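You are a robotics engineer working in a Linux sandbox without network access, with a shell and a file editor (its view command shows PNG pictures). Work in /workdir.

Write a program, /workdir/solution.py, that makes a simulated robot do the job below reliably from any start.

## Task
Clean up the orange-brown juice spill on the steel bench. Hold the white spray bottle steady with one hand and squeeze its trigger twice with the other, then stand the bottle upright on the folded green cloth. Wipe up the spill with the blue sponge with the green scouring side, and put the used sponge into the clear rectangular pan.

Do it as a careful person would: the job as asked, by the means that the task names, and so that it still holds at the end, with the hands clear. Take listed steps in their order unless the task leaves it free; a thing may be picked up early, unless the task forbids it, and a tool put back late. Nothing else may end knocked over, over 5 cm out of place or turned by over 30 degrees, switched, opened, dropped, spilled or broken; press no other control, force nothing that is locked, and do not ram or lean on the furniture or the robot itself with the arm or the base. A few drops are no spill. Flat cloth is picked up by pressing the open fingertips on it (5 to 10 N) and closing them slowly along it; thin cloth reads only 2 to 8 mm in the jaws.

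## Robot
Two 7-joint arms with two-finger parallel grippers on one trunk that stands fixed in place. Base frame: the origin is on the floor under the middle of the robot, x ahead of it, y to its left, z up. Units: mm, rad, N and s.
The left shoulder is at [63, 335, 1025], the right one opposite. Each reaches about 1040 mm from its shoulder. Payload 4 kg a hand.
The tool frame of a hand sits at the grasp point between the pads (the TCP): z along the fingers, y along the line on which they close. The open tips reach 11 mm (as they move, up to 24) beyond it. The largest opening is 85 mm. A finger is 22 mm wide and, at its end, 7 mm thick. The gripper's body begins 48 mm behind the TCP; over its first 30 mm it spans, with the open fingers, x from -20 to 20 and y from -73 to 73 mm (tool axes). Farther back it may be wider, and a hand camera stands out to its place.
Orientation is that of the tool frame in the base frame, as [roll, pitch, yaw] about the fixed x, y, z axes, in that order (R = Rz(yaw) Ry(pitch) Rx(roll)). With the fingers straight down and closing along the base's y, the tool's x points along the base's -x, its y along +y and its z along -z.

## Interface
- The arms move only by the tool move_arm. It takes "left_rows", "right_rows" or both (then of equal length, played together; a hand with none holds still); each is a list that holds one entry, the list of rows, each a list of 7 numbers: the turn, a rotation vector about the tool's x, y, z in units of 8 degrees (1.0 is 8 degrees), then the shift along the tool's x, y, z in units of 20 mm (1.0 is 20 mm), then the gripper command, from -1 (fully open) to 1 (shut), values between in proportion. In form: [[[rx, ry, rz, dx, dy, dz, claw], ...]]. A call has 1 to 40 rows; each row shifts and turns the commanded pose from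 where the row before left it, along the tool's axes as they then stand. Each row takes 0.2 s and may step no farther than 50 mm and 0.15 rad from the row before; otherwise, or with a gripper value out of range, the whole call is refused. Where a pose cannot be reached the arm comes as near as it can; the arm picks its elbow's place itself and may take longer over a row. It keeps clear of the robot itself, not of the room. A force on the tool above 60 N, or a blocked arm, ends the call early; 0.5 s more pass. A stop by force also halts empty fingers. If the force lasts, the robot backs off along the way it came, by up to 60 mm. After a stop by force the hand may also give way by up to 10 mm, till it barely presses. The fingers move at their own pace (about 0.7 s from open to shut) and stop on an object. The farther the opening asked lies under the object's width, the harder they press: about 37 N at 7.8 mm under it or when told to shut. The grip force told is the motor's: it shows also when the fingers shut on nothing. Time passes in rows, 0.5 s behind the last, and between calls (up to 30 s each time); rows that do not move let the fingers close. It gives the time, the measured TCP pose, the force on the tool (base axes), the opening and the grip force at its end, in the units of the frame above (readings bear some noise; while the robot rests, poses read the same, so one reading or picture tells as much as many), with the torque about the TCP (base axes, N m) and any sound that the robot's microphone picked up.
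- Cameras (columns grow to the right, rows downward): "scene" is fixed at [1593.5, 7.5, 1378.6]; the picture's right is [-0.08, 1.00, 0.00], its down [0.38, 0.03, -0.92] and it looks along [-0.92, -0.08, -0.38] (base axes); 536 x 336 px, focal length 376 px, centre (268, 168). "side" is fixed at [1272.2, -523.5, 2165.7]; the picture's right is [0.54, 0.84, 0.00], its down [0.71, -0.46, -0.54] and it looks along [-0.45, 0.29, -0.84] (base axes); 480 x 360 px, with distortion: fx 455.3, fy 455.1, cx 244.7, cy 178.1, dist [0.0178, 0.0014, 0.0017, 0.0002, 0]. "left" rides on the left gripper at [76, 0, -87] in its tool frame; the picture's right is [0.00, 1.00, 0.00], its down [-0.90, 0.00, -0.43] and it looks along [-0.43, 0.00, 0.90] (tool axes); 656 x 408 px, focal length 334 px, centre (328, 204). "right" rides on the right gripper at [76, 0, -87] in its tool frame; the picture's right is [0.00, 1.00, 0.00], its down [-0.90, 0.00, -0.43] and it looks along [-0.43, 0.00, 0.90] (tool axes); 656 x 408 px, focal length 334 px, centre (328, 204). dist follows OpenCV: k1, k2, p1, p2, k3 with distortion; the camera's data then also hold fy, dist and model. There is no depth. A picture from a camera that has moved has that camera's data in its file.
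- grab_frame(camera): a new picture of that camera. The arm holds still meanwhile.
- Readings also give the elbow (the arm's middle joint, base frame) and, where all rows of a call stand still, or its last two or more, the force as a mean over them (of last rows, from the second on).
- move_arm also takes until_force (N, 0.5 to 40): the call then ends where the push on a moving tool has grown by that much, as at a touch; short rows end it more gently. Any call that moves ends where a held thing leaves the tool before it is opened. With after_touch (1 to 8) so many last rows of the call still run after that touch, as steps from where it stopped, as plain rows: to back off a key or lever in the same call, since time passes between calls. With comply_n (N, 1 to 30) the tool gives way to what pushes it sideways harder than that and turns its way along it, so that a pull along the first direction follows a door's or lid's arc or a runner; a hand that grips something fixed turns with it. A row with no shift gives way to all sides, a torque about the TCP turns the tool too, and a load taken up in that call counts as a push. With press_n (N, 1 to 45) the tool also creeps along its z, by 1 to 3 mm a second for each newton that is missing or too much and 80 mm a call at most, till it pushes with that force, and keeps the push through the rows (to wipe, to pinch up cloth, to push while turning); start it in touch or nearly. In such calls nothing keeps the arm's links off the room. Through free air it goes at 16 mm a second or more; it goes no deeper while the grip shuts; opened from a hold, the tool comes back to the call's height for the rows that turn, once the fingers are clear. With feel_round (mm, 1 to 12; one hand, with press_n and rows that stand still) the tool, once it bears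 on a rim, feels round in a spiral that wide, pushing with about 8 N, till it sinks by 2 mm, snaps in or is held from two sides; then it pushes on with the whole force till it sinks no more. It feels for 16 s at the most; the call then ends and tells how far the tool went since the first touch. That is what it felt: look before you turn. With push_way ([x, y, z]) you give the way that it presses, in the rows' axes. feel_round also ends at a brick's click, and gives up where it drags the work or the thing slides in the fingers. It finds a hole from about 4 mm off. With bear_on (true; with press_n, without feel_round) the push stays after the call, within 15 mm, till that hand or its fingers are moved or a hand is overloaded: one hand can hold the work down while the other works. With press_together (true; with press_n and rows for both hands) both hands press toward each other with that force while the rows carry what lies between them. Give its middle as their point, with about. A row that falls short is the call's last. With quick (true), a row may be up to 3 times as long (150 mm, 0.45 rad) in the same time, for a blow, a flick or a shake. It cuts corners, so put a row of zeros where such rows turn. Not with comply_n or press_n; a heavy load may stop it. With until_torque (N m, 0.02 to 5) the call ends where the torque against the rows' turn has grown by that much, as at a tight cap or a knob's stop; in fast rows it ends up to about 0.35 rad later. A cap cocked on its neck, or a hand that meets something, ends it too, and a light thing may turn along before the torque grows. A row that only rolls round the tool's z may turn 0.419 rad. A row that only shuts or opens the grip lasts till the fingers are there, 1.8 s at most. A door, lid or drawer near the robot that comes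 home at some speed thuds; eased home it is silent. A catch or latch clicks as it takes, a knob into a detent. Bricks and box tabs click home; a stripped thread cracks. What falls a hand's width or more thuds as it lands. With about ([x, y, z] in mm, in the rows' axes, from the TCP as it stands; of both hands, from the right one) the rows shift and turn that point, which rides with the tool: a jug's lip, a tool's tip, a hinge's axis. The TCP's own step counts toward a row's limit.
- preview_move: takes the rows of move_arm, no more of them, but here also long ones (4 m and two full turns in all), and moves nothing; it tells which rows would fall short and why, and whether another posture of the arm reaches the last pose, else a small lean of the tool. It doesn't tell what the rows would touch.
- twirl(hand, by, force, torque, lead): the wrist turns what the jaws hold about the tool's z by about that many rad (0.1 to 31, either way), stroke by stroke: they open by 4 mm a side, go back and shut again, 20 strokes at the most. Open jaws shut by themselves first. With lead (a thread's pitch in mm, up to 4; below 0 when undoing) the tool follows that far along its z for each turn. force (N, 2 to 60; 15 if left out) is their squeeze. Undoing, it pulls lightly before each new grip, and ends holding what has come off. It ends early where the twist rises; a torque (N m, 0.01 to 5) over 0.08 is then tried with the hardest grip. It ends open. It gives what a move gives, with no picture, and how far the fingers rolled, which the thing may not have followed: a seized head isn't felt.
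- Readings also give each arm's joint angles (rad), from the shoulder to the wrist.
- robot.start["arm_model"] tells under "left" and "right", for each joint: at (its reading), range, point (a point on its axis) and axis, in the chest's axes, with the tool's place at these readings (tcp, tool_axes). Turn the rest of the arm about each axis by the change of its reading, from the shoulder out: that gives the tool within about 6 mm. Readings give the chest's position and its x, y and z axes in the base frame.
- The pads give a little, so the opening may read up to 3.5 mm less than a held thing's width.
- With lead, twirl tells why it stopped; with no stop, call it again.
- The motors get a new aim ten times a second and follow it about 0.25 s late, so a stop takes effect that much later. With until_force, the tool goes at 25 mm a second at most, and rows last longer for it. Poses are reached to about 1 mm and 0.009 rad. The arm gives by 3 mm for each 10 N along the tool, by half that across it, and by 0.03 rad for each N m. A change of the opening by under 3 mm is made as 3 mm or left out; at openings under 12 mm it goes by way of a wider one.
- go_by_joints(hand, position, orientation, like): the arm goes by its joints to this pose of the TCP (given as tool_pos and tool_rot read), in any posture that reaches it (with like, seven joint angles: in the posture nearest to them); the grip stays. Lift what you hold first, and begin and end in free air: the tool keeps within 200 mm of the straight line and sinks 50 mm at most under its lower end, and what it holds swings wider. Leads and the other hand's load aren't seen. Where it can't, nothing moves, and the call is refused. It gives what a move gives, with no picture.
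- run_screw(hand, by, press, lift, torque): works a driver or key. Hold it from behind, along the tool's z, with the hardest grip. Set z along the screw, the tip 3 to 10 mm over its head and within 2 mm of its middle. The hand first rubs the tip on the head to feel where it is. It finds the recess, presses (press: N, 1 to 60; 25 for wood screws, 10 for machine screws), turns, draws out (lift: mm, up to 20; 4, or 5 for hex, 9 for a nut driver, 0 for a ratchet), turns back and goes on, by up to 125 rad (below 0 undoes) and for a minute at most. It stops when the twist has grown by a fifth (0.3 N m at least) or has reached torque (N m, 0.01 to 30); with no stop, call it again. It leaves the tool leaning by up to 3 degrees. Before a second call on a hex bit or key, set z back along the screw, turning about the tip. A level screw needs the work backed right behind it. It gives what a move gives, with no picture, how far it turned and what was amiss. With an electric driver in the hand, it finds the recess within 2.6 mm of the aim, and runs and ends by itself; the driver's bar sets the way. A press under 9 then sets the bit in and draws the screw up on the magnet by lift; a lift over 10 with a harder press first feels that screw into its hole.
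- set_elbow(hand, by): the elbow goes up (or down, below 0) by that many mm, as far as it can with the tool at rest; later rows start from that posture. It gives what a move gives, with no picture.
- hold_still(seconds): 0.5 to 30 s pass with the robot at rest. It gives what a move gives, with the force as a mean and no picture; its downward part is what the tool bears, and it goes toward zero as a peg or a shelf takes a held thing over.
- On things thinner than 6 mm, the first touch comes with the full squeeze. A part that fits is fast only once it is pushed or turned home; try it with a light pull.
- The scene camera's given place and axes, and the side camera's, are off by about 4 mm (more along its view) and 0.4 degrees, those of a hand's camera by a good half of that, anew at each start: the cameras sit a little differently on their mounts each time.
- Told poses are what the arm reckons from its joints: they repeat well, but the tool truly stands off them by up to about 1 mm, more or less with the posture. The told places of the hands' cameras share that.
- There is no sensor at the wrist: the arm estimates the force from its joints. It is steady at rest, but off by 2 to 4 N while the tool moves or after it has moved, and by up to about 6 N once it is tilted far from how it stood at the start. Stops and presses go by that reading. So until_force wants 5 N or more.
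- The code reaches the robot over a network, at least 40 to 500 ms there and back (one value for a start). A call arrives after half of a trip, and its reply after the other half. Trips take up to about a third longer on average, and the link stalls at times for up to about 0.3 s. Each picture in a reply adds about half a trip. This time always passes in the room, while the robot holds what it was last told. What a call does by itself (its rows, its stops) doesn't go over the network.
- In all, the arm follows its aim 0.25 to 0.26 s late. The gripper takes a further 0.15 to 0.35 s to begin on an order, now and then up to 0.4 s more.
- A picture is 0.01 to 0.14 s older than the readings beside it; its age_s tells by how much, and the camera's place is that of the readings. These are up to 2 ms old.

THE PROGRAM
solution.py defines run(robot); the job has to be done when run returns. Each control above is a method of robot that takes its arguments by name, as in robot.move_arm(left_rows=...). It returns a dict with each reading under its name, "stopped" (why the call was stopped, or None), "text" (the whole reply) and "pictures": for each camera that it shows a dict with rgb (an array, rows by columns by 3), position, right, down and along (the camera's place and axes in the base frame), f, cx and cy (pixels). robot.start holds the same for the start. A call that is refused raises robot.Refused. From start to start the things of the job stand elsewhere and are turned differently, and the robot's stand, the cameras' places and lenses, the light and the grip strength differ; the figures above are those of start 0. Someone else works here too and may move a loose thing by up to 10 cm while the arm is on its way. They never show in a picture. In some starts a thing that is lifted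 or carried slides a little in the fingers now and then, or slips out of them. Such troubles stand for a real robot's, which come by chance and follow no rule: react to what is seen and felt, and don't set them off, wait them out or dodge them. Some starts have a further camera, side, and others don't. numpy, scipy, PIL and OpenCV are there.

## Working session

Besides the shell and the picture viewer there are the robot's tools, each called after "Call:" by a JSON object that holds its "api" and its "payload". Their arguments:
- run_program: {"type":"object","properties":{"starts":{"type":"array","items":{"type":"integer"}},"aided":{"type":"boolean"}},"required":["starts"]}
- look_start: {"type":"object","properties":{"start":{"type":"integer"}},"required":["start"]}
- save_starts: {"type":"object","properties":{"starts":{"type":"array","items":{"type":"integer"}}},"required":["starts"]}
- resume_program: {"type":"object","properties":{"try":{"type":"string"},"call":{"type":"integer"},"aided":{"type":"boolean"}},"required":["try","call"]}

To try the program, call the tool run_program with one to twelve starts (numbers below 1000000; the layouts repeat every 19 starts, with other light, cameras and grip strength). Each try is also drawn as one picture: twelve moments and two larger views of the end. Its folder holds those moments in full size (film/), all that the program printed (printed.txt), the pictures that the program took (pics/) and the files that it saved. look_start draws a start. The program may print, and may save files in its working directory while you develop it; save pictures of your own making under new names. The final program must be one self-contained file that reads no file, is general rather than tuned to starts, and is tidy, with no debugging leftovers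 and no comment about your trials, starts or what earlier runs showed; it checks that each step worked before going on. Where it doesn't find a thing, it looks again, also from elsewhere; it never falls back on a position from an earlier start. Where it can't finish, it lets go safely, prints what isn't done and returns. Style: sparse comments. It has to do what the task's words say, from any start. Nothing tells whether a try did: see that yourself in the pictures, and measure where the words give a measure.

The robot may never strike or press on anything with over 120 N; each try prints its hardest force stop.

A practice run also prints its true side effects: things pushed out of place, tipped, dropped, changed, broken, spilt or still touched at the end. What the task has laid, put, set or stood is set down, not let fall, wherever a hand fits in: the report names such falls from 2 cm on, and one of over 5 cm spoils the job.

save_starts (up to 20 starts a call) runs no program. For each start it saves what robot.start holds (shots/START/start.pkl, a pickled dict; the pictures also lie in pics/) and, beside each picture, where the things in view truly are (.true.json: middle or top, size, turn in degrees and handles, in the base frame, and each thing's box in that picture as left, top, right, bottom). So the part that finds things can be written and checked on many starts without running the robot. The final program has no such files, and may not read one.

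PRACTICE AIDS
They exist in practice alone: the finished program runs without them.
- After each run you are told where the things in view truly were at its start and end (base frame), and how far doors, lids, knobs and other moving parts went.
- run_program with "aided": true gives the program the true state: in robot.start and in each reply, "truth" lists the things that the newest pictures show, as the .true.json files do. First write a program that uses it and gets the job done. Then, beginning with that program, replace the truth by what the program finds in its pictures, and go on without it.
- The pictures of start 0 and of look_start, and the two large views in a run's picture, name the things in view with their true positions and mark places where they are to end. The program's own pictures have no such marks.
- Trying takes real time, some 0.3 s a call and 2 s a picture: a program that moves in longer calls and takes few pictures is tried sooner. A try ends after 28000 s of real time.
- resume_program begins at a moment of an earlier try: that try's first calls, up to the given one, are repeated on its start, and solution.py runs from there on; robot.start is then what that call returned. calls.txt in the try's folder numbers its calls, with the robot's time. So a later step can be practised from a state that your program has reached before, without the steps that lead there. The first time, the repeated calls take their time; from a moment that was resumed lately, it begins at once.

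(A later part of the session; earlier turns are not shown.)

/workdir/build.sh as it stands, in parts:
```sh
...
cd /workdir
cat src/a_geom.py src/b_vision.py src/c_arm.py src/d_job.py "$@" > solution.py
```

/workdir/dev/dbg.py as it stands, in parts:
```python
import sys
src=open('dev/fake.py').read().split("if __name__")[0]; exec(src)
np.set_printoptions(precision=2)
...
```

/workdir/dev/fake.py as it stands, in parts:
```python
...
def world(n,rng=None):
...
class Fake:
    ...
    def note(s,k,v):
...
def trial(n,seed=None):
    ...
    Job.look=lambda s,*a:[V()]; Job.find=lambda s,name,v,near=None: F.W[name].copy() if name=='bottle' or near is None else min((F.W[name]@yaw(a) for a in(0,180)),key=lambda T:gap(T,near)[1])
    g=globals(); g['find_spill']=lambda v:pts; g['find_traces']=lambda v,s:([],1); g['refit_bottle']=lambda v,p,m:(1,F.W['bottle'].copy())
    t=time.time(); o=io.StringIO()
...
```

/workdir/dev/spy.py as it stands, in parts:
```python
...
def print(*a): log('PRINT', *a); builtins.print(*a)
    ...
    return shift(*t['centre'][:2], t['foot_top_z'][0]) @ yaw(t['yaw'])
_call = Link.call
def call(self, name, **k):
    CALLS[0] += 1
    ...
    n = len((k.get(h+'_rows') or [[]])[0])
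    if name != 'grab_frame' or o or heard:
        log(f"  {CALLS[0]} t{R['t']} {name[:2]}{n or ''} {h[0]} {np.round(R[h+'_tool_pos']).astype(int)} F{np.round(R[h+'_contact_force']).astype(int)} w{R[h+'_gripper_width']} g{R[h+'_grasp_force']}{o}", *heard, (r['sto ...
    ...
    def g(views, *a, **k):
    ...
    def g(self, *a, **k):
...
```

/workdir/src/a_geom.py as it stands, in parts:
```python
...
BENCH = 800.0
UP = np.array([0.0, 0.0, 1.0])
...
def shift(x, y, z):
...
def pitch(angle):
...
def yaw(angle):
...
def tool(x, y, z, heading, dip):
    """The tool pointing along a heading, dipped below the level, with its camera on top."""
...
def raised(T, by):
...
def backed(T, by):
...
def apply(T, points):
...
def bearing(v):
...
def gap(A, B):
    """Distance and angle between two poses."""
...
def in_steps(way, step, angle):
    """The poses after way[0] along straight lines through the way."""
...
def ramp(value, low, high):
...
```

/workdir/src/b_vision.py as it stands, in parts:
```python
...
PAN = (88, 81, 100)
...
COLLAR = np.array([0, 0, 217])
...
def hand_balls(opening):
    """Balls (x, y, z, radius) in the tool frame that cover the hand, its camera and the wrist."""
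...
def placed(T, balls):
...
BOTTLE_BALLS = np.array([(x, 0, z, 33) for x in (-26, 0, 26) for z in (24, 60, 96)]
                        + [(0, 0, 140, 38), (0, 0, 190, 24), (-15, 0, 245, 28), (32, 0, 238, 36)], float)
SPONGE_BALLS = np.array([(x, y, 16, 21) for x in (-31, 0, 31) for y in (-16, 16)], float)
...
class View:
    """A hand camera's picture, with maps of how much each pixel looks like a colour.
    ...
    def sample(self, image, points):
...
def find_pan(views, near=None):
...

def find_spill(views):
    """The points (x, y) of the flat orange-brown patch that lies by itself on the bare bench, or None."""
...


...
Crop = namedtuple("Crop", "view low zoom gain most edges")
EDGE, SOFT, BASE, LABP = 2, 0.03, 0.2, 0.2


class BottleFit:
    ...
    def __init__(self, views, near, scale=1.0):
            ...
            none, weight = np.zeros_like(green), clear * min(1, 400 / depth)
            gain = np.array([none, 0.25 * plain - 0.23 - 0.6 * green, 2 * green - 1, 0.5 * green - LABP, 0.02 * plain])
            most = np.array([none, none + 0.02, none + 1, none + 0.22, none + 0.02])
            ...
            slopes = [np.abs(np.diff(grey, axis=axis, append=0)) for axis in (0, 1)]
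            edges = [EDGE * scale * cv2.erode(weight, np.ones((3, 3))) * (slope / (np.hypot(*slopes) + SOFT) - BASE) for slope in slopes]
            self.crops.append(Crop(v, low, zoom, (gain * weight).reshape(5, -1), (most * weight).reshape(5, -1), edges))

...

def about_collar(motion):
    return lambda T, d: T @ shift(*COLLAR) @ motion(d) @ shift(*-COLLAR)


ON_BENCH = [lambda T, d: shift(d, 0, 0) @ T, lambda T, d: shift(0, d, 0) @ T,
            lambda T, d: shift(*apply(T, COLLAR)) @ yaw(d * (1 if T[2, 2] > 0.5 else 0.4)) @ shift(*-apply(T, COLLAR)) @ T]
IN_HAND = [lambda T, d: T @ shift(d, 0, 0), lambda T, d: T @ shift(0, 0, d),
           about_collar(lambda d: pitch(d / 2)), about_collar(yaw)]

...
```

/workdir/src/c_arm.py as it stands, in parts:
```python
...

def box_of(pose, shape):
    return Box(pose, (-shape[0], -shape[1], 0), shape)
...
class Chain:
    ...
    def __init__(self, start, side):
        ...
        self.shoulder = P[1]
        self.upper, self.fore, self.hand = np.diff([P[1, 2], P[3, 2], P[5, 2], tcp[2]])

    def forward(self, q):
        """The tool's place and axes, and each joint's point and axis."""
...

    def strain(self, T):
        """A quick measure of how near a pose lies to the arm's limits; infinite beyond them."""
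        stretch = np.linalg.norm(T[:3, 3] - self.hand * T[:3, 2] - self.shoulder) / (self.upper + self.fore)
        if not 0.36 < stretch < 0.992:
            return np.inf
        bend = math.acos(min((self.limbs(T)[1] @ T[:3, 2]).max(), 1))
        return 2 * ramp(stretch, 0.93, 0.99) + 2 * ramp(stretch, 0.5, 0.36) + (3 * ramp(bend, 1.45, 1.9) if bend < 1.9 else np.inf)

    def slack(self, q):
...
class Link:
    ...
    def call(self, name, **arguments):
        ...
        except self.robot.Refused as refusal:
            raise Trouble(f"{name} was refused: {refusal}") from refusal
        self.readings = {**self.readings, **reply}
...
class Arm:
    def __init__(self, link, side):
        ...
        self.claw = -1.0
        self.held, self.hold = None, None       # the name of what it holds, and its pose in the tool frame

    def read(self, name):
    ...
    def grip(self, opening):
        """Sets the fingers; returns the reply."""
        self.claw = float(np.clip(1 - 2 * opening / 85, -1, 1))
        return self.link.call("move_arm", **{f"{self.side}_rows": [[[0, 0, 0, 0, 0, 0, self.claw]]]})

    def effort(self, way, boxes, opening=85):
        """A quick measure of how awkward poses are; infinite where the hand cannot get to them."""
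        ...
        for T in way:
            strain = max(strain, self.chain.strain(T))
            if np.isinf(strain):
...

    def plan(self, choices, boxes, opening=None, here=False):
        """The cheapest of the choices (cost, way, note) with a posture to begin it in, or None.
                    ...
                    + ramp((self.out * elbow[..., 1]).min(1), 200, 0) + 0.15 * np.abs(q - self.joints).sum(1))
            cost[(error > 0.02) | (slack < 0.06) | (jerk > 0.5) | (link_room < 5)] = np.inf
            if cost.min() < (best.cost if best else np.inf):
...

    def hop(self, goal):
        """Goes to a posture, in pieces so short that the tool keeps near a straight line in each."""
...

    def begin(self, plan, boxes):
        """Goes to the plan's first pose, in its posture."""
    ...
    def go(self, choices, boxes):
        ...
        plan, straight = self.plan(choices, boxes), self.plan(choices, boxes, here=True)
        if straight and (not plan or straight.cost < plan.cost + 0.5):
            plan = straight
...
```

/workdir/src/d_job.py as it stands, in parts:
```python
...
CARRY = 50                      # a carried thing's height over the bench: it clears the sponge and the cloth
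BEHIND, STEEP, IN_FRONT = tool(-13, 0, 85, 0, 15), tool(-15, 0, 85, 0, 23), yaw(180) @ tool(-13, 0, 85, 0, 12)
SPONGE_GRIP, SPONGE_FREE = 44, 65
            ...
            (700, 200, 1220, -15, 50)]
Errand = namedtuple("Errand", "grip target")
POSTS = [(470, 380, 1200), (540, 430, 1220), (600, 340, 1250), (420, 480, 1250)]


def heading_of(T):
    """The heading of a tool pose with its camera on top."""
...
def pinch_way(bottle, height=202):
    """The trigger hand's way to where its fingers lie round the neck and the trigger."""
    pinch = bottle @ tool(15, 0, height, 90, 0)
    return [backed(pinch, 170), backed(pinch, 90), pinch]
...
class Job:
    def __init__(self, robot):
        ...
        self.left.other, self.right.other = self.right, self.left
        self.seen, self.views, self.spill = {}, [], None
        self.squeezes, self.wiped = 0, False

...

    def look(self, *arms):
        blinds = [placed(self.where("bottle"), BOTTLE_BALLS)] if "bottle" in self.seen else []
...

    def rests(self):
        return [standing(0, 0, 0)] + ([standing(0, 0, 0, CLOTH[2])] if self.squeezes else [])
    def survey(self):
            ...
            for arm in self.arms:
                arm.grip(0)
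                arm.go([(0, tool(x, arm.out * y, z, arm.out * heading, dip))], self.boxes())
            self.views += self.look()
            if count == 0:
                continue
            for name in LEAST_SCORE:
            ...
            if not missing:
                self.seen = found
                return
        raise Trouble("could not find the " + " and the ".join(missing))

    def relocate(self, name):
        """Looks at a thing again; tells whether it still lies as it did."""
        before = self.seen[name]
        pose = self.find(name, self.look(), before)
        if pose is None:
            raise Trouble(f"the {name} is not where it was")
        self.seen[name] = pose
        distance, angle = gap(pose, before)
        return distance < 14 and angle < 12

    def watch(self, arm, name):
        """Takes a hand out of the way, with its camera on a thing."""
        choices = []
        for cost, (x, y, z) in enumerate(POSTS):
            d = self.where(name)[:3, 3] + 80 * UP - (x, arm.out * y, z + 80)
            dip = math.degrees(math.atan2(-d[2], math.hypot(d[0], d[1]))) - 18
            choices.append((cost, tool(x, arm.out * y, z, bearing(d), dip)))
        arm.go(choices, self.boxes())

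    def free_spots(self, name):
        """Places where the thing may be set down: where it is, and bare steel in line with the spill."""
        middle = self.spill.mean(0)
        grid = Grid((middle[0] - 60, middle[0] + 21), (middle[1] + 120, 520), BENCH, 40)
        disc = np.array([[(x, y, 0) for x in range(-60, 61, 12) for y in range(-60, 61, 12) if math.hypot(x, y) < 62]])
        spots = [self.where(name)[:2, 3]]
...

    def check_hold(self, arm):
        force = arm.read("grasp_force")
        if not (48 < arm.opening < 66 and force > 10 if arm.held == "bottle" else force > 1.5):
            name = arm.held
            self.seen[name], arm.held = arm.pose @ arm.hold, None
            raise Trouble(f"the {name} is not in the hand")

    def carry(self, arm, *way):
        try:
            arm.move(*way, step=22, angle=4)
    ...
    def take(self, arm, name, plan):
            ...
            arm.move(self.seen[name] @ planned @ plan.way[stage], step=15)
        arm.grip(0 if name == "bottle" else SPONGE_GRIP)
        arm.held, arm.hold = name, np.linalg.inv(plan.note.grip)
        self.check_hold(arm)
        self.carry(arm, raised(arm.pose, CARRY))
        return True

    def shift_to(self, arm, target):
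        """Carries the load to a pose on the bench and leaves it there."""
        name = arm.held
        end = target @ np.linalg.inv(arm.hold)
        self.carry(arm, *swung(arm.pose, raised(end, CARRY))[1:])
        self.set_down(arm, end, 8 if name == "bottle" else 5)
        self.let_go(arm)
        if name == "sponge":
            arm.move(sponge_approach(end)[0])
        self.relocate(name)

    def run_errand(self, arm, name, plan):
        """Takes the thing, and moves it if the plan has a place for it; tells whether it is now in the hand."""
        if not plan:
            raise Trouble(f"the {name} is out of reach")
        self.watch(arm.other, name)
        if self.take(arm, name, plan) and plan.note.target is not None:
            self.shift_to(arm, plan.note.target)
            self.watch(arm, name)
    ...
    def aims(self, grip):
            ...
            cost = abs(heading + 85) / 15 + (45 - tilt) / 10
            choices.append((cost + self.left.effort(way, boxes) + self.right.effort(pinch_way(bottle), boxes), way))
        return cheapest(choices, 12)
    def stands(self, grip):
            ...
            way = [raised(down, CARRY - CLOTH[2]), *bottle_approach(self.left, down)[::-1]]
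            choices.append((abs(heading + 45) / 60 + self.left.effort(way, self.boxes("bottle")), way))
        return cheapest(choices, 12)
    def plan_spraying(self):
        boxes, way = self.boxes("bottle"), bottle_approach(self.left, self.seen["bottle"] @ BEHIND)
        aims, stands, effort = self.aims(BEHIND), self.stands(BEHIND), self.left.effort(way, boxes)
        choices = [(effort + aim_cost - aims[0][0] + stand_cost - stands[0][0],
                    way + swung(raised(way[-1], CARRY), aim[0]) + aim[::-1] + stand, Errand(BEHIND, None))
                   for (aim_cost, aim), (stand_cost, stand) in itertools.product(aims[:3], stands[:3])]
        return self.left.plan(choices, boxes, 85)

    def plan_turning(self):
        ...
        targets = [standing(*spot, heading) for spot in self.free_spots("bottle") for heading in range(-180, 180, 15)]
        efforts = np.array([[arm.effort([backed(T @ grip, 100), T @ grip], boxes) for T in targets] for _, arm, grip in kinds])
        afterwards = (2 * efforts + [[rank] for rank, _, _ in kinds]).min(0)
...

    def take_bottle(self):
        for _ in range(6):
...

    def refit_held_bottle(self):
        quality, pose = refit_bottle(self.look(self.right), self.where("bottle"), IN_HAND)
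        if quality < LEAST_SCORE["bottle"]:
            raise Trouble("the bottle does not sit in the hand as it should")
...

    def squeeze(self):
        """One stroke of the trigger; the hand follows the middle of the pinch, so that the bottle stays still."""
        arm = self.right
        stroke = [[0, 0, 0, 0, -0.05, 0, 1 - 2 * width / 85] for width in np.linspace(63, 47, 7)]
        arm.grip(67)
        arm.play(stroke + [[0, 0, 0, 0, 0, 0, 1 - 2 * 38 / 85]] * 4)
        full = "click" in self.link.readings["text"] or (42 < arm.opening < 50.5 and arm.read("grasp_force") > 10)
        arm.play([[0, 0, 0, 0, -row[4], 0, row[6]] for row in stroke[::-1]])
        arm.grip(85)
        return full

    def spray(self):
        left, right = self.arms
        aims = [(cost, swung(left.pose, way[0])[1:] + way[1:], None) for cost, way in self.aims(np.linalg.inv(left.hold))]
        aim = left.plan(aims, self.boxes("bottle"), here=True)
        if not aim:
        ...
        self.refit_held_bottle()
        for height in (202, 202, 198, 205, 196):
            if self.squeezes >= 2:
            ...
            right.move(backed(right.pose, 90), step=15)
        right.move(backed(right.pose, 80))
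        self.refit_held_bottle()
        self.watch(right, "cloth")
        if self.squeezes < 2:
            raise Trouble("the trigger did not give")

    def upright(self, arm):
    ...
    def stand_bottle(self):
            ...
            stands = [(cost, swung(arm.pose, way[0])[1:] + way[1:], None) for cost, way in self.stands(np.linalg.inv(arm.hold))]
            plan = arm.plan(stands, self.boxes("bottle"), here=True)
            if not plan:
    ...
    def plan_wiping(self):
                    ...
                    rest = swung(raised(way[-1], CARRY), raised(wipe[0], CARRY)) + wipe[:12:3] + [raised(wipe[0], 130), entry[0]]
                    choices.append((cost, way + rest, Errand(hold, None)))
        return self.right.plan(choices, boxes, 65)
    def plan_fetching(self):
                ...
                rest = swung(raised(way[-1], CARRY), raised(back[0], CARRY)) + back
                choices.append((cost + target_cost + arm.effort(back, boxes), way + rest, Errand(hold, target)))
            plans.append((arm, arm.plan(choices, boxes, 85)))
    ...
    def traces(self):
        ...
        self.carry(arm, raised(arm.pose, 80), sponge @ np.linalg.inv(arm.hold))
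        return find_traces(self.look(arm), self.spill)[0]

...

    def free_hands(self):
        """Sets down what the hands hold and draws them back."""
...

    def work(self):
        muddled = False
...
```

```bash
cd /workdir && cp -r src src_v1 && python3 - <<'E'
import re
def sub(path, old, new, count=1):
    s=open(path).read()
    assert s.count(old)>=1, (path, old[:60])
    open(path,'w').write(s.replace(old,new) if count==0 else s.replace(old,new,count))
b='src/b_vision.py'; c='src/c_arm.py'; d='src/d_job.py'
sub(b,'EDGE, SOFT, BASE, LABP = 2, 0.03, 0.2, 0.2\n','')
sub(b,'0.5 * green - LABP','0.5 * green - 0.1')
sub(b,'''            edges = [EDGE * scale * cv2.erode(weight, np.ones((3, 3))) * (slope / (np.hypot(*slopes) + SOFT) - BASE) for slope in slopes]
''','''            edges = [3.5 * scale * cv2.erode(weight, np.ones((3, 3))) * (slope / (np.hypot(*slopes) + 0.03) - 0.2)
                     for slope in slopes]
''')
sub(b,'''IN_HAND = [lambda T, d: T @ shift(d, 0, 0), lambda T, d: T @ shift(0, 0, d),
           about_collar(lambda d: pitch(d / 2)), about_collar(yaw)]''','''IN_HAND = [lambda T, d: T @ shift(d, 0, 0), lambda T, d: T @ shift(0, 0, d),
           lambda T, d: T @ shift(*COLLAR) @ pitch(d / 2) @ shift(*-COLLAR)]''')
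sub(b,'''def about_collar(motion):
    return lambda T, d: T @ shift(*COLLAR) @ motion(d) @ shift(*-COLLAR)


''','')
sub(b,'''def find_spill(views):''','''def share_seen(views, pose, shape):
    """How much of the upper edge of a thing some view shows."""
    edge = [(shape[0] * x, shape[1] * y, shape[2]) for x, y in itertools.product(np.linspace(-1, 1, 9), repeat=2)
            if 1 in (abs(x), abs(y))]
    return np.max([v.sample(v.bench, apply(pose, edge)[None]) for v in views], 0).mean()


def find_spill(views):''')

sub(c,'''def box_of(pose, shape):''','''class Refusal(Trouble):
    """The robot did not take a call."""


def box_of(pose, shape):''')
sub(c,'raise Trouble(f"{name} was refused','raise Refusal(f"{name} was refused')
sub(c,'''    def strain(self, T):
        """A quick measure of how near a pose lies to the arm's limits; infinite beyond them."""
        stretch = np.linalg.norm(T[:3, 3] - self.hand * T[:3, 2] - self.shoulder) / (self.upper + self.fore)
        if not 0.36 < stretch < 0.992:
            return np.inf
        bend = math.acos(min((self.limbs(T)[1] @ T[:3, 2]).max(), 1))
        return 2 * ramp(stretch, 0.93, 0.99) + 2 * ramp(stretch, 0.5, 0.36) + (3 * ramp(bend, 1.45, 1.9) if bend < 1.9 else np.inf)
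''','''    def leverage(self, upper, fore, hand):
        """The summed lever arms of elbow, wrist and tool about the shoulder, from the limbs' directions."""
        outward = upper[..., :2] / np.linalg.norm(upper[..., :2], axis=-1, keepdims=True)
        return ((3 * self.upper * upper + 2 * self.fore * fore + self.hand * hand)[..., :2] * outward).sum(-1)

    def leverage_at(self, q):
        tcp, _, P, _ = self.forward(q)
        return self.leverage((P[:, 3] - P[:, 1]) / self.upper, (P[:, 5] - P[:, 3]) / self.fore, (tcp - P[:, 5]) / self.hand)

    def strain(self, T, heavy=False):
        """A quick measure of how near a pose lies to the arm's limits; infinite beyond them."""
        stretch = np.linalg.norm(T[:3, 3] - self.hand * T[:3, 2] - self.shoulder) / (self.upper + self.fore)
        if not 0.36 < stretch < 0.992:
            return np.inf
        upper, fore = self.limbs(T)
        bend = math.acos(min((fore @ T[:3, 2]).max(), 1))
        spare = self.most_leverage - self.leverage(upper, fore, T[:3, 2])[2:-2].min() if heavy else np.inf
        if bend > 1.9 or spare < 0:
            return np.inf
        return 2 * (ramp(stretch, 0.93, 0.99) + ramp(stretch, 0.5, 0.36) + ramp(spare, 100, 0)) + 3 * ramp(bend, 1.45, 1.9)
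''')
sub(c,'''        self.upper, self.fore, self.hand = np.diff([P[1, 2], P[3, 2], P[5, 2], tcp[2]])
''','''        self.upper, self.fore, self.hand = np.diff([P[1, 2], P[3, 2], P[5, 2], tcp[2]])
        self.most_leverage = 1760       # at which the shoulder still lifts the full bottle
''')
sub(c,'''    def effort(self, way, boxes, opening=85):''','''    def effort(self, way, boxes, opening=85, heavy=False):''')
sub(c,'strain = max(strain, self.chain.strain(T))','strain = max(strain, self.chain.strain(T, heavy))')
sub(c,'''    def plan(self, choices, boxes, opening=None, here=False):''','''    def plan(self, choices, boxes, opening=None, here=False, heavy=False):''')
sub(c,'''            cost[(error > 0.02) |''','''            if heavy:
                spare = self.chain.most_leverage - self.chain.leverage_at(path.reshape(-1, 7)).reshape(len(q), -1)[:, 1:].max(1)
                cost += np.where(spare > 0, ramp(spare, 60, 0), np.inf)
            cost[(error > 0.02) |''')
s=open(c).read()
i=s.index('    def hop('); j=s.index('    def begin(')
s=s[:i]+'''    def hop(self, goal, splits=5):
        """Goes to a posture, in pieces so short that the robot takes them and the tool keeps near a straight line."""
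        path = np.linspace(self.joints, goal, 11)
        tcp, rot = self.chain.forward(path)[:2]
        line = np.linspace(tcp[0], tcp[-1], 11)
        if not splits or (np.linalg.norm(tcp - line, axis=1).max() < 110 and tcp[:, 2].min() > line[:, 2].min() - 30):
            try:
                reply = self.link.call("go_by_joints", hand=self.side, position=tcp[-1].tolist(), like=goal.tolist(),
                                       orientation=Rotation.from_matrix(rot[-1]).as_euler("xyz").tolist())
                if reply["stopped"]:
                    raise Trouble(f"the {self.side} arm was stopped: {reply['stopped']}")
                return
            except Refusal:
                if not splits:
                    raise
        self.hop(max(path[[5, 4, 6, 3, 7]], key=lambda q: min(*np.abs(q[[1, 5]]), 0.3)), splits - 1)
        self.hop(goal, splits - 1)

'''+s[j:]
open(c,'w').write(s)
sub(c,'straight.cost < plan.cost + 0.5','straight.cost < plan.cost + 1.5')

sub(d,'tool(-13, 0, 85, 0, 15), tool(-15, 0, 85, 0, 23)','tool(-14, 0, 85, 0, 15), tool(-16, 0, 85, 0, 23)')
sub(d,'pinch = bottle @ tool(15, 0, height, 90, 0)','pinch = bottle @ tool(11.5, 0, height, 90, 0)')
E
sed -n '/def find(/,/def rests/p' src/d_job.py | head -5
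```

```text
    def find(self, name, views, near=None):
        """The thing's pose, anywhere or around an earlier pose, or None."""
        place = None if near is None else near[:2, 3]
        if name == "bottle":
            score, pose = (0, None) if near is None else refit_bottle(views, near, ON_BENCH)
```

```bash
cd /workdir && python3 - <<'E'
def sub(path, old, new, count=1):
    s=open(path).read()
    assert s.count(old)>=1, (path, old[:60])
    open(path,'w').write(s.replace(old,new) if count==0 else s.replace(old,new,count))
def between(path, a, b, new):
    s=open(path).read(); i=s.index(a); j=s.index(b,i)
    open(path,'w').write(s[:i]+new+s[j:])
b='src/b_vision.py'; c='src/c_arm.py'; d='src/d_job.py'
sub(c,'''        self.held, self.hold = None, None       # the name of what it holds, and its pose in the tool frame
''','''        self.held = self.hold = self.width = None       # what it holds, its pose in the tool frame, its width
''')
sub(c,'''        self.claw = float(np.clip(1 - 2 * opening / 85, -1, 1))
        return self.link.call("move_arm", **{f"{self.side}_rows": [[[0, 0, 0, 0, 0, 0, self.claw]]]})''',
'''        self.claw = float(np.clip(1 - 2 * opening / 85, -1, 1))
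        self.play([[0, 0, 0, 0, 0, 0, self.claw]])''')
sub(c,'''        """Sets the fingers; returns the reply."""
''','')
sub(d,'''Errand = namedtuple("Errand", "grip target")
POSTS = [(470, 380, 1200), (540, 430, 1220), (600, 340, 1250), (420, 480, 1250)]
''','''POSTS = [(470, 380, 1200), (540, 430, 1220), (600, 340, 1250), (420, 480, 1250)]
INNER_POSTS = [(500, 80, 1200), (520, 160, 1220)]
Errand = namedtuple("Errand", "grip target lift")
''')
sub(d,'''        self.seen, self.views, self.spill = {}, [], None
''','''        self.seen, self.spill = {}, None
        self.views, self.bottle_views = [], []      # of the last survey; of the bottle where it now stands
''')
between(d,'    def look(self','    def rests(self','''    def look(self):
        """Views from the hands; the bottle fills the picture of one that holds it."""
        blinds = [placed(self.where("bottle"), BOTTLE_BALLS)] if "bottle" in self.seen else []
        blinds += [placed(self.where("sponge"), SPONGE_BALLS) for arm in self.arms if arm.held == "sponge"]
        views = []
        for arm in self.arms:
            if arm.held != "bottle":
                picture = self.link.call("grab_frame", camera=arm.side)["pictures"][arm.side]
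                other = arm.other.balls()
                views.append(View(picture, np.vstack([arm.balls(), other]), np.vstack([other, *blinds])))
        return views

    def find(self, name, views, near=None):
        """The thing's pose, anywhere or around an earlier pose, or None."""
        place = None if near is None else near[:2, 3]
        if name == "bottle":
            score, pose = (0, None) if near is None else refit_bottle(views, near, ON_BENCH)
            if score < 2 * LEAST_SCORE[name] or gap(pose, near)[0] > 10:
                score, pose = max((score, pose), find_bottle(views, self.rests(), place), key=lambda f: f[0])
            return pose if score > LEAST_SCORE[name] else None
        score, pose = find_pan(views, place) if name == "pan" else find_slab(views, SHAPES[name], lambda v: v.green, place)
        if near is not None:
            score /= max(share_seen(views, pose, SHAPES[name]), 0.5)
            pose = min((pose @ yaw(a) for a in range(0, 360, 90 if name == "cloth" else 180)), key=lambda T: gap(T, near)[1])
        return pose if score > LEAST_SCORE[name] else None

''')
sub(d,'''                arm.grip(0)
                arm.go([(0, tool(x, arm.out * y, z, arm.out * heading, dip))], self.boxes())
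''','''                arm.go([(0, tool(x, arm.out * y, z, arm.out * heading, dip))], self.boxes())
                if arm.opening > 5:
                    arm.grip(0)
''')
sub(d,'''                self.seen = found
''','''                self.seen, self.bottle_views = found, list(self.views)
''')
between(d,'    def relocate(self','    def free_spots(self','''    def relocate(self, name):
        """Looks at a thing again; tells whether it still lies as it did."""
        before, views = self.seen[name], self.look()
        pose = self.find(name, views, before)
        if pose is None:
            raise Trouble(f"the {name} is not where it was")
        distance, angle = gap(pose, before)
        still = distance < 16 and angle < 12
        if name == "bottle":
            self.bottle_views = self.bottle_views[-6:] + views if still else views
            pose = refit_bottle(self.bottle_views, pose, ON_BENCH)[1]
        self.seen[name] = pose
        return still

    def watch(self, arm, name, posts=POSTS):
        """Takes a hand out of the way, with its camera on a thing."""
        choices = []
        for cost, (x, y, z) in enumerate(posts):
            d = self.where(name)[:3, 3] - (x, arm.out * y, z)
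            dip = math.degrees(math.atan2(-d[2], math.hypot(d[0], d[1]))) - 18
            choices.append((cost, tool(x, arm.out * y, z, bearing(d), dip)))
        arm.go(choices, self.boxes())

''')
between(d,'    def check_hold(self','    def carry(self','''    def check_hold(self, arm):
        """Raises Trouble if the load has left the hand; lets go of it if it hangs there amiss."""
        name, force = arm.held, arm.read("grasp_force")
        kept = abs(arm.opening - arm.width) < 2.5 and force > (10 if name == "bottle" else 1.5)
        if not kept or "left the tool" in (self.link.readings["stopped"] or ""):
            self.seen[name], arm.held = arm.pose @ arm.hold, None
            raise Trouble(f"the {name} is not in the hand")

''')
between(d,'        arm.grip(0 if name == "bottle"','    def run_errand(','''        arm.grip(0 if name == "bottle" else SPONGE_GRIP)
        if name == "bottle":
            self.bottle_views = []
        arm.held, arm.hold = name, np.linalg.inv(plan.note.grip)
        arm.width = float(np.clip(arm.opening, 54, 60)) if name == "bottle" else arm.opening
        self.check_hold(arm)
        self.carry(arm, raised(arm.pose, plan.note.lift))
        return True

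    def shift_to(self, arm, target, lift):
        """Carries the load to a pose on the bench and leaves it there."""
        name = arm.held
        end = target @ np.linalg.inv(arm.hold)
        self.carry(arm, *swung(arm.pose, raised(end, lift))[1:])
        self.set_down(arm, end, 8 if name == "bottle" else 5)
        self.let_go(arm)
        if name == "sponge":
            arm.move(sponge_approach(end)[0])
        self.relocate(name)

''')
sub(d,'self.shift_to(arm, plan.note.target)','self.shift_to(arm, plan.note.target, plan.note.lift)')
sub(d,'choices.append((cost + self.left.effort(way, boxes) + self.right.effort(pinch_way(bottle), boxes), way))',
      'choices.append((cost + self.left.effort(way, boxes, heavy=True) + self.right.effort(pinch_way(bottle), boxes), way))')
sub(d,'self.left.effort(way, self.boxes("bottle")), way))','self.left.effort(way, self.boxes("bottle"), heavy=True), way))')
sub(d,'self.stands(BEHIND), self.left.effort(way, boxes)','self.stands(BEHIND), self.left.effort(way, boxes, heavy=True)')
sub(d,'Errand(BEHIND, None))','Errand(BEHIND, None, CARRY))')
sub(d,'return self.left.plan(choices, boxes, 85)','return self.left.plan(choices, boxes, 85, heavy=True)')
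between(d,'        efforts = np.array([[arm.effort([backed','    def take_bottle(','''        efforts = np.array([[arm.effort([backed(T @ grip, 100), T @ grip], boxes, heavy=True) for T in targets]
                            for _, arm, grip in kinds])
        afterwards = (2 * efforts + [[rank] for rank, _, _ in kinds]).min(0)
        afterwards += [gap(T, bottle)[0] / 300 + gap(T, bottle)[1] / 200 for T in targets]
        plans = []
        for lift in (CARRY, 0):
            penalty = [0 if lift else 4 if np.isfinite(cost) and self.slides_freely(bottle, T) else np.inf
                       for cost, T in zip(afterwards, targets)]
            for (_, arm, grip), effort in zip(kinds, efforts):
                way, choices = bottle_approach(arm, bottle @ grip), []
                costs = arm.effort(way, boxes, heavy=lift > 0) + effort + afterwards + penalty
                for cost, target in cheapest(zip(costs, targets), 12):
                    back = bottle_approach(arm, target @ grip)[::-1]
                    carry = swung(raised(way[-1], lift), raised(back[0], lift))
                    choices.append((cost, way + carry + back, Errand(grip, target, lift)))
                plans.append((arm, arm.plan(choices, boxes, 85, heavy=lift > 0)))
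        return best_plan(plans)

    def slides_freely(self, start, end):
        """Whether the bottle can be drawn over the bench from one pose to another."""
        line = np.linspace(start[:3, 3], end[:3, 3], 12) + 10 * UP
        wet = np.linalg.norm(line[:, None, :2] - self.spill[::10], axis=-1).min()
        return wet > 70 and clearance(line[2:], 66, self.boxes("bottle")) > 0

''')
sub(d,'refit_bottle(self.look(self.right), ','refit_bottle(self.look(), ')
between(d,'    def squeeze(self','    def spray(self','''    def squeeze(self):
        """One stroke of the trigger; tells whether it went all the way."""
        arm = self.right
        arm.play([[0, 0, 0, 0, 0, 0, 1 - 2 * width / 85] for width in [*np.linspace(66, 34, 9), 34, 34, 34]])
        full = "click" in self.link.readings["text"] or (40 < arm.opening < 48 and arm.read("grasp_force") > 10)
        self.check_hold(self.left)
        arm.grip(76)
        return full

''')
sub(d,'aim = left.plan(aims, self.boxes("bottle"), here=True)','aim = left.plan(aims, self.boxes("bottle"), here=True, heavy=True)')
between(d,'        for height in (202, 202','        right.move(backed(right.pose, 80))','''        for height in (202, 198, 205):
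            right.move(pinch_way(self.where("bottle"))[1], step=20)
            self.refit_held_bottle()
            right.move(*pinch_way(self.where("bottle"), height)[1:], step=15)
            while self.squeezes < 2 and self.squeeze():
                self.squeezes += 1
            right.grip(85)
            right.move(backed(right.pose, 90), step=15)
            if self.squeezes == 2:
                break
''')
sub(d,'''    def refit_held_bottle(self):
''','''    def refit_held_bottle(self):
        self.check_hold(self.left)
''')
sub(d,'self.watch(right, "cloth")','self.watch(right, "cloth", INNER_POSTS + POSTS)')
sub(d,'plan = arm.plan(stands, self.boxes("bottle"), here=True)','plan = arm.plan(stands, self.boxes("bottle"), here=True, heavy=True)')
sub(d,'''        if self.squeezes < 2:
            self.spray()
''','''        if self.squeezes < 2:
            self.spray()
''')
sub(d,'Errand(hold, None)','Errand(hold, None, CARRY)')
sub(d,'Errand(hold, target)','Errand(hold, target, CARRY)')
sub(d,'find_traces(self.look(arm), self.spill)','find_traces(self.look(), self.spill)')
between(d,'    def free_hands(self','    def work(self','''    def put_aside(self, arm):
        """Leaves the load on the bench, in a free place if it is off the bench."""
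        name, grip = arm.held, np.linalg.inv(arm.hold)
        thing = self.where(name)
        if thing[2, 3] < BENCH + 8 and thing[2, 2] > 0.98:
            self.let_go(arm)
            return
        level = standing(*thing[:2, 3], bearing(thing[:3, 0]), max(CARRY, thing[2, 3] - BENCH))
        if name == "sponge" and clearance(thing[None, :3, 3], 70, [box_of(self.seen["pan"], PAN)]) < 0:
            level[2, 3] = BENCH + PAN[2] + 30
        choices = []
        for spot, turned in itertools.product(self.free_spots(name)[1:], range(-90, 91, 15)):
            target = standing(*spot, bearing(thing[:3, 0]) + turned)
            way = swung(level @ grip, raised(target @ grip, level[2, 3] - BENCH)) + [target @ grip, backed(target @ grip, 80)]
            choices.append((gap(thing, target)[0] / 200 + abs(turned) / 60 + arm.effort(way[2:], self.boxes(name)), way, target))
        plan = arm.plan(choices, self.boxes(name, "pan"), here=True, heavy=name == "bottle")
        if not plan:
            raise Trouble(f"there is no place to set the {name} down")
        self.carry(arm, plan.way[0])
        self.shift_to(arm, plan.note, level[2, 3] - BENCH)

    def withdraw(self, arm):
        """Takes an empty hand back from whatever it is near."""
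        if "pan" in self.seen and clearance(arm.pose[None, :3, 3], 0, [box_of(self.seen["pan"], PAN)]) < 0:
            arm.grip(SPONGE_FREE)
            arm.follow([raised(arm.pose, PAN[2] + 20)], step=15)
        elif arm.pose[2, 3] < BENCH + 300:
            arm.grip(85)
            arm.follow([backed(arm.pose, 90), raised(backed(arm.pose, 110), 70)], step=18)

    def free_hands(self):
        for arm in sorted(self.arms, key=lambda a: a.held is not None):
            if arm.held:
                self.watch(arm.other, arm.held)
                self.put_aside(arm)
            else:
                self.withdraw(arm)

''')
sub('dev/spy.py','''    if name != 'grab_frame' or o or heard:''','''    if name == 'go_by_joints':
        dq = np.abs(np.array(R[h+'_joint angles']) - k['like']).max()
        if dq > 0.05: o += f' dq{dq:.2f}'
    if name == 'move_arm' and JOB and getattr(JOB[0], h).held == 'bottle': o += f" lev{getattr(JOB[0], h).chain.leverage_at(np.array([R[h+'_joint angles']]))[0]:.0f}"
    if name != 'grab_frame' or o or heard:''')
sub('dev/spy.py','_call = Link.call\n','''JOB = []
_ji = Job.__init__
def ji(self, robot): _ji(self, robot); JOB.append(self)
Job.__init__ = ji
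_call = Link.call
''')
sub('dev/fake.py',"g['find_traces']","g['share_seen']=lambda *a:1; g['find_traces']")
E
time python3 dev/fake.py $(seq 0 18) | cut -c1-330
```

```text
0/None b(619,17,-106) s(662,171,172) c(713,416,-141) p(672,-497,-33) cpu4 t148  
      l takes bottle h-106; put bottle [713.  416.  817.3] -45; skew-0 cant-0 lean34; r takes sponge h-8; put sponge [ 672.  -497.   809.4] 20
1/None b(676,152,-88) s(659,-231,-96) c(772,398,176) p(749,-454,-111) cpu3 t145  
      l takes bottle h-88; put bottle [772. 398. 818.] -45; skew0 cant0 lean27; r takes sponge h84; put sponge [ 749.  -454.   805.6] 20
2/None b(650,-54,65) s(834,-35,109) c(680,477,105) p(763,-458,-180) cpu9 t207  
      r takes bottle h65; put bottle [728.   90.  797.5] 45; l takes bottle h45; put bottle [680. 477. 818.] -30; skew-10 cant-0 lean45; l takes sponge h-61; put sponge [728.  -70.  797.5] -30; skew-0 cant-0 lean34; r takes sponge h-30; put sponge [ 763.  -458.   805.6] -50
3/None b(649,229,6) s(704,71,157) c(671,434,-165) p(749,-336,-88) cpu5 t193  
      r takes bottle h6; put bottle [649. 229. 798.] 30; l takes bottle h30; put bottle [671.  434.  817.3] -45; skew-0 cant-0 lean34; r takes sponge h-23; put sponge [ 749.  -336.   809.4] 40
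4/None b(628,-21,120) s(794,29,98) c(693,552,119) p(702,-556,-165) cpu11 t253  
      l takes bottle h-60; put bottle [628. -21. 798.] 90; r takes bottle h90; put bottle [672. 170. 798.] 60; l takes bottle h60; put bottle [693. 552. 818.] -30; skew-10 cant-0 lean45; l takes sponge h-72; put sponge [672.  50. 798.] -0; skew0 cant-0 lean20; r takes sponge h-0; put sponge [ 702.  -556.   801.8] -40
5/None b(732,436,128) s(654,169,122) c(687,639,80) p(685,-480,36) cpu12 t243  
      l takes bottle h-52; put bottle [655.  10. 798.] 90; r takes bottle h90; put bottle [735.  50. 798.] 30; l takes bottle h30; put bottle [687. 639. 818.] -30; skew-0 cant-0 lean25; l takes sponge h-58; put sponge [655. 130. 798.] 15; skew0 cant-0 lean20; r takes sponge h15; put sponge [ 685.  -480.   801.8] -10
6/None b(656,220,150) s(720,-81,-108) c(725,437,101) p(743,-568,-72) cpu7 t228  
      l takes bottle h-30; put bottle [656.  220.  797.5] -150; r takes bottle h30; put bottle [713.   90.  797.5] -90; l takes bottle h-90; put bottle [725. 437. 818.] -45; skew0 cant0 lean34; r takes sponge h72; put sponge [ 743.  -568.   805.6] -20
7/None b(669,151,-106) s(788,-56,-145) c(723,428,-139) p(694,-447,177) cpu4 t165  
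      r takes bottle h74; put bottle [664. 130. 798.] -90; l takes bottle h-90; put bottle [723.  428.  817.3] -45; skew-0 cant0 lean27; r takes sponge h35; put sponge [ 694.  -447.   805.6] 50
8/None b(586,164,-6) s(757,-74,-103) c(684,352,89) p(643,-420,-72) cpu6 t198  
      r takes bottle h-6; put bottle [670. 130. 798.] 15; l takes bottle h15; put bottle [684. 352. 818.] -45; skew0 cant0 lean34; r takes sponge h77; put sponge [ 643.  -420.   809.4] -20
9/None b(590,172,21) s(621,-8,117) c(657,541,53) p(650,-383,-108) cpu8 t189  
      r takes bottle h21; put bottle [630. 177. 798.] 30; l takes bottle h30; put bottle [657. 541. 818.] -45; skew8 cant0 lean20; r takes sponge h109; put sponge [ 650.  -383.   801.8] 20
10/None b(905,-2,67) s(709,83,147) c(735,324,-89) p(731,-378,118) cpu11 t174 ['Trouble: the bottle is out of reach.', 'Trouble: the bottle is out of reach.', 'Trouble: the bottle is out of reach.', 'Not done: squeezing the trigger twice; standing the bottle on the cloth; wiping up the spill; putting the sponge into the pan.'] 
      
11/None b(624,105,-57) s(770,5,136) c(667,572,-161) p(720,-409,91) cpu4 t155  
      l takes bottle h-57; put bottle [667. 572. 818.] -30; skew-15 cant-0 lean34; r takes sponge h-29; put sponge [ 720.  -409.   809.4] 40
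12/None b(727,185,116) s(755,51,148) c(739,473,-22) p(653,-509,-107) cpu9 t213  
      l takes bottle h-64; put bottle [630.  90. 798.] 90; r takes bottle h90; put bottle [670. 170. 798.] 60; l takes bottle h60; put bottle [739. 473. 818.] -45; skew-15 cant-0 lean34; r takes sponge h-17; put sponge [ 653.  -509.   809.4] 20
13/None b(683,76,-19) s(626,-132,-132) c(712,431,-9) p(663,-397,25) cpu4 t157  
      l takes bottle h-19; put bottle [712. 431. 818.] -45; skew0 cant0 lean20; r takes sponge h48; put sponge [ 663.  -397.   801.8] -30
14/None b(690,60,-58) s(831,124,-107) c(752,441,-166) p(719,-328,5) cpu7 t176  
      l takes bottle h-58; put bottle [752. 441. 818.] -45; skew18 cant0 lean45; r takes sponge h55; put sponge [689.  72. 798.] 60; skew0 cant0 lean27; r takes sponge h60; put sponge [ 719.  -328.   805.6] -50
15/None b(698,-25,32) s(629,-174,180) c(662,345,107) p(759,-346,-9) cpu4 t152  
      l takes bottle h32; put bottle [662. 345. 818.] -45; skew-0 cant-0 lean34; r takes sponge h0; put sponge [ 759.  -346.   805.6] 40
16/None b(610,162,158) s(734,8,164) c(653,515,22) p(672,-438,29) cpu6 t182  
      r takes bottle h-22; put bottle [610. 162. 798.] -90; l takes bottle h-90; put bottle [653. 515. 818.] -45; skew-0 cant-0 lean27; r takes sponge h-16; put sponge [ 672.  -438.   805.6] -20
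17/None b(750,147,-154) s(863,-15,-114) c(706,317,-4) p(767,-427,-89) cpu5 t169  
      r takes bottle h26; put bottle [728.   90.  797.5] -90; l takes bottle h-90; put bottle [706.  317.  817.3] -45; skew15 cant0 lean34; r takes sponge h51; put sponge [ 767.  -427.   805.6] -40
18/None b(702,43,-109) s(711,-89,-165) c(673,318,-112) p(718,-555,148) cpu4 t160  
      r takes bottle h71; put bottle [688.  50. 798.] -90; l takes bottle h-90; put bottle [673. 318. 818.] -60; skew0 cant0 lean27; r takes sponge h15; put sponge [ 718.  -555.   805.6] 20
18 of 19
real	1m3.208s
user	1m49.090s
sys	0m0.271s
```

```bash
cd /workdir && cat > dev/t.py <<'E'
import sys
exec(open('dev/fake.py').read().split("if __name__")[0])
W,pts=world(10); F=Fake(W); J=Job(F); J.seen=W; J.spill=pts
class V:
    plain=1
    def sample(s,a,p): return np.ones(p.shape[:-1])
J.views=[V()]
print(pts.mean(0), [tuple(s.round()) for s in J.free_spots('bottle')][:14])
b=W['bottle']; boxes=J.boxes('bottle')
for arm in J.arms:
  for n,g in (('B',BEHIND),('S',STEEP),('F',IN_FRONT)):
    w=bottle_approach(arm,b@g); print(arm.side,n,arm.effort(w,boxes),arm.effort(w,boxes,heavy=True),[round(float(arm.chain.strain(T)),1) for T in w], arm.chain.leverage(*arm.chain.limbs(w[-1]),w[-1][:3,2]).round())
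for s in J.free_spots('bottle')[:12]:
    print(s, J.slides_freely(b,standing(*s,0)), [round(float(J.right.effort([backed(standing(*s,h)@BEHIND,100),standing(*s,h)@BEHIND],boxes,heavy=True)),1) for h in (0,15,30,45,60,75,90)])
E
python3 dev/t.py; ls runs/005_start*/spill.pkl runs/006*/spill.pkl 2>/dev/null
```

```text
[ 761. -178.] [(np.float64(905.0), np.float64(-2.0)), (np.float64(701.0), np.float64(-58.0)), (np.float64(701.0), np.float64(502.0)), (np.float64(741.0), np.float64(-58.0)), (np.float64(741.0), np.float64(502.0)), (np.float64(781.0), np.float64(-58.0)), (np.float64(781.0), np.float64(502.0))]
left B inf inf [inf, inf, inf] [2338. 2338. 2338. 2338. 2338. 2338. 2338. 2338. 2337.]
left S inf inf [inf, inf, inf] [2337. 2337. 2337. 2337. 2337. 2337. 2336. 2336. 2336.]
left F inf inf [inf, inf, inf] [2358. 2358. 2358. 2358. 2359. 2359. 2359. 2359. 2359.]
right B 2.464664733156617 inf [0.0, 0.2, 1.9] [2023. 2021. 2017. 2010. 2002. 1992. 1981. 1970. 1961.]
right S inf inf [0.6, 0.4, inf] [2027. 2025. 2021. 2016. 2010. 2002. 1995. 1987. 1981.]
right F inf inf [inf, inf, inf] [2663. 2663. 2663. 2663. 2663. 2663. 2663. 2663. 2663.]
[905.  -2.] True [inf, inf, inf, inf, inf, inf, inf]
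[701. -58.] True [0.1, 1.3, 1.4, 0.3, 0.0, 1.4, inf]
[701. 502.] False [inf, inf, inf, inf, inf, inf, inf]
[741. -58.] True [0.0, 0.6, 0.6, 0.0, 0.1, 1.8, inf]
[741. 502.] False [inf, inf, inf, inf, inf, inf, inf]
[781. -58.] True [0.0, 0.0, 0.0, 0.0, 0.9, inf, inf]
[781. 502.] False [inf, inf, inf, inf, inf, inf, inf]
runs/006_start1/spill.pkl
runs/006_start13/spill.pkl
```

```bash
cd /workdir && cat >> dev/t.py <<'E'
print(J.plan_turning())
R=J.right
R.go([(0,tool(470,-380,1200,45,15))],J.boxes()); J.left.go([(0,tool(470,380,1200,-45,15))],J.boxes())
way=bottle_approach(R,b@BEHIND)
q=R.chain.postures(way[0]); print(q)
for t in [standing(741,-58,45),standing(781,-58,45)]:
    back=bottle_approach(R,t@BEHIND)[::-1]
    full=way+swung(way[-1],back[0])+back
    poses=[full[0]]+in_steps([full[0]]+full,30,5)
    hand=hand_balls(85); pts_=np.array([apply(T,hand[:,:3]) for T in poses[1:]])
    print('room',clearance(pts_,hand[:,3],ROOM[1:]+boxes,J.left.balls()).min())
    path,err=R.chain.track(q,poses[1:]); print(err.round(3),R.chain.slack(path[:,1:]).min(1).round(2))
    links=R.chain.links(path.reshape(-1,7)).reshape(len(q),-1,7,3); print(clearance(links,Chain.LINK_RADII,ROOM+boxes,J.left.balls()).min(1))
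    print(R.plan([(0,full,None)],boxes,85) is not None)
E
python3 dev/t.py | tail -32
```

```text
 [ 0.1  1.2  0.9  0.8 -2.1  1.6  1.7]
 [ 0.1  1.2  0.9  0.8  1.  -1.6 -1.4]
 [ 0.1  1.1  0.6  0.8 -1.9  1.5  1.8]
 [ 0.1  1.1  0.6  0.8  1.3 -1.5 -1.3]
 [-0.   1.1  0.3  0.8 -1.6  1.4  1.8]
 [-0.   1.1  0.3  0.8  1.5 -1.4 -1.3]
 [-0.1  1.1  0.   0.8 -1.4  1.2  1.8]
 [-0.1  1.1  0.   0.8  1.7 -1.2 -1.3]
 [-0.2  1.1 -0.3  0.8 -1.1  1.1  1.8]
 [-0.2  1.1 -0.3  0.8  2.  -1.1 -1.4]
 [ 2.9 -1.1  2.9  0.8 -1.1  1.2  1.8]
 [ 2.9 -1.1  2.9  0.8  2.  -1.2 -1.4]
 [-0.3  1.2 -0.6  0.8 -0.9  1.   1.7]
 [-0.3  1.2 -0.6  0.8  2.3 -1.  -1.4]
 [ 2.8 -1.2  2.6  0.8 -0.9  1.1  1.7]
 [ 2.8 -1.2  2.6  0.8  2.3 -1.1 -1.4]
 [-0.4  1.2 -0.8  0.8 -0.6  1.   1.6]
 [-0.4  1.2 -0.8  0.8  2.6 -1.  -1.5]
 [ 2.7 -1.2  2.3  0.8 -0.6  1.   1.6]
 [ 2.7 -1.2  2.3  0.8  2.6 -1.  -1.5]
 [-0.4  1.3 -1.1  0.8 -0.3  0.9  1.5]
 [-0.4  1.3 -1.1  0.8  2.9 -0.9 -1.7]
 [ 2.7 -1.3  2.   0.8 -0.3  0.9  1.5]
 [ 2.7 -1.3  2.   0.8  2.9 -0.9 -1.6]]
room 7.222402382822871
[0.1 0.1 0.1 0.1 0.1 0.1 0.1 0.1 0.1 0.1 0.1 0.1 0.1 0.1 0.7 0.9 0.7 1.1 0.1 0.1 0.1 0.1 0.1 0.1 0.1 0.1] [  0.2   0.2   0.3   0.3   0.3   0.3   0.1   0.3  -0.    0.3  -0.3   0.3  -0.2  -0.1   0.1   0.1  -0.3 -35.9   0.3   0.3  -0.   -0.    0.3   0.2   0.    0. ]
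[ 29.4  29.7  32.2  32.4  34.2  34.3  35.3  35.5  35.5  35.6  34.6  34.8  35.5  35.6  32.8  33.1  34.  -24.4  30.2  30.5  31.4  31.7  27.   27.3  27.9  28.2]
False
room 7.329822249886725
[0.1 0.1 0.1 0.1 0.1 0.1 0.1 0.1 0.1 0.1 0.1 0.1 0.1 0.1 0.1 0.1 1.1 0.4 0.1 0.1 0.1 0.1 0.1 0.1 0.1 0.1] [ 0.3  0.3  0.3  0.3  0.3  0.3  0.2  0.3  0.1  0.3 -0.2  0.3 -0.1 -0.1  0.3  0.3 -0.9 -0.   0.3  0.3 -0.  -0.   0.3  0.2  0.   0. ]
[29.4 29.7 32.2 32.4 34.2 34.3 35.3 35.5 35.5 35.6 34.6 34.8 35.5 35.6 32.8 33.1 34.  34.2 30.2 30.5 31.4 31.7 27.  27.3 27.9 28.2]
False
```

```bash
cd /workdir && cat >> dev/t.py <<'E'
np.set_printoptions(precision=2)
qq=q[6:7]
for T in poses[1:]:
    qq,e=R.chain.toward(R.chain.toward(qq,T)[0],T); print(T[:3,3].round(),round(heading_of(T)),e.round(3),qq[0], round(float(R.chain.strain(T)),1))
E
python3 dev/t.py | tail -24
```

```text
[ 856. -118.  963.] 67 [0.] [-0.01  1.22  0.27  0.78 -1.67  1.3   1.93] 0.0
[ 859. -111.  937.] 67 [0.] [-0.    1.26  0.26  0.77 -1.68  1.28  1.96] 0.0
[ 862. -104.  911.] 67 [0.] [ 0.01  1.31  0.25  0.74 -1.7   1.27  1.98] 0.2
[871. -82. 904.] 67 [0.] [ 0.03  1.35  0.25  0.67 -1.7   1.23  1.94] 0.5
[881. -59. 898.] 67 [0.] [ 0.06  1.39  0.26  0.59 -1.7   1.2   1.89] 1.0
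[890. -37. 891.] 67 [0.] [ 0.08  1.44  0.26  0.48 -1.7   1.16  1.83] 1.4
[900. -15. 885.] 67 [0.] [ 0.09  1.51  0.28  0.33 -1.69  1.12  1.74] 1.9
[900. -15. 885.] 67 [0.] [ 0.09  1.51  0.28  0.33 -1.69  1.12  1.74] 1.9
[878. -24. 885.] 63 [0.07] [ 0.12  1.33  0.2   0.77 -1.76  1.08  2.03] 0.2
[857. -33. 885.] 60 [0.02] [ 0.13  1.25  0.16  0.99 -1.84  1.03  2.18] 0.0
[835. -41. 885.] 56 [0.01] [ 0.13  1.17  0.13  1.19 -1.95  1.    2.34] 0.0
[814. -50. 885.] 52 [0.01] [ 0.13  1.11  0.1   1.36 -2.06  0.98  2.49] 0.0
[793. -59. 885.] 49 [0.01] [ 0.14  1.06  0.09  1.51 -2.19  0.99  2.62] 0.0
[771. -68. 885.] 45 [0.01] [ 0.15  1.02  0.08  1.65 -2.31  1.01  2.73] 0.0
[771. -68. 885.] 45 [0.] [ 0.15  1.02  0.08  1.65 -2.31  1.01  2.73] 0.0
[754. -85. 891.] 45 [0.] [ 0.13  0.99  0.09  1.72 -2.3   1.05  2.76] 0.0
[ 737. -102.  898.] 45 [0.] [ 0.1   0.96  0.1   1.79 -2.28  1.09  2.78] 0.0
[ 720. -119.  904.] 45 [0.] [ 0.07  0.92  0.11  1.86 -2.25  1.13  2.79] 0.0
[ 703. -136.  911.] 45 [0.] [ 0.04  0.9   0.12  1.92 -2.23  1.16  2.81] 0.0
[ 697. -142.  937.] 45 [0.] [ 0.03  0.83  0.13  1.94 -2.19  1.14  2.77] 0.0
[ 692. -147.  963.] 45 [0.] [ 0.02  0.76  0.13  1.96 -2.15  1.12  2.72] 0.0
[ 686. -153.  989.] 45 [0.] [ 0.01  0.7   0.14  1.97 -2.11  1.1   2.67] 0.0
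[ 681. -158. 1015.] 45 [0.] [ 0.    0.63  0.14  1.97 -2.06  1.07  2.61] 0.0
[ 675. -164. 1041.] 45 [0.] [-0.01  0.57  0.14  1.97 -2.01  1.05  2.54] 0.0
```

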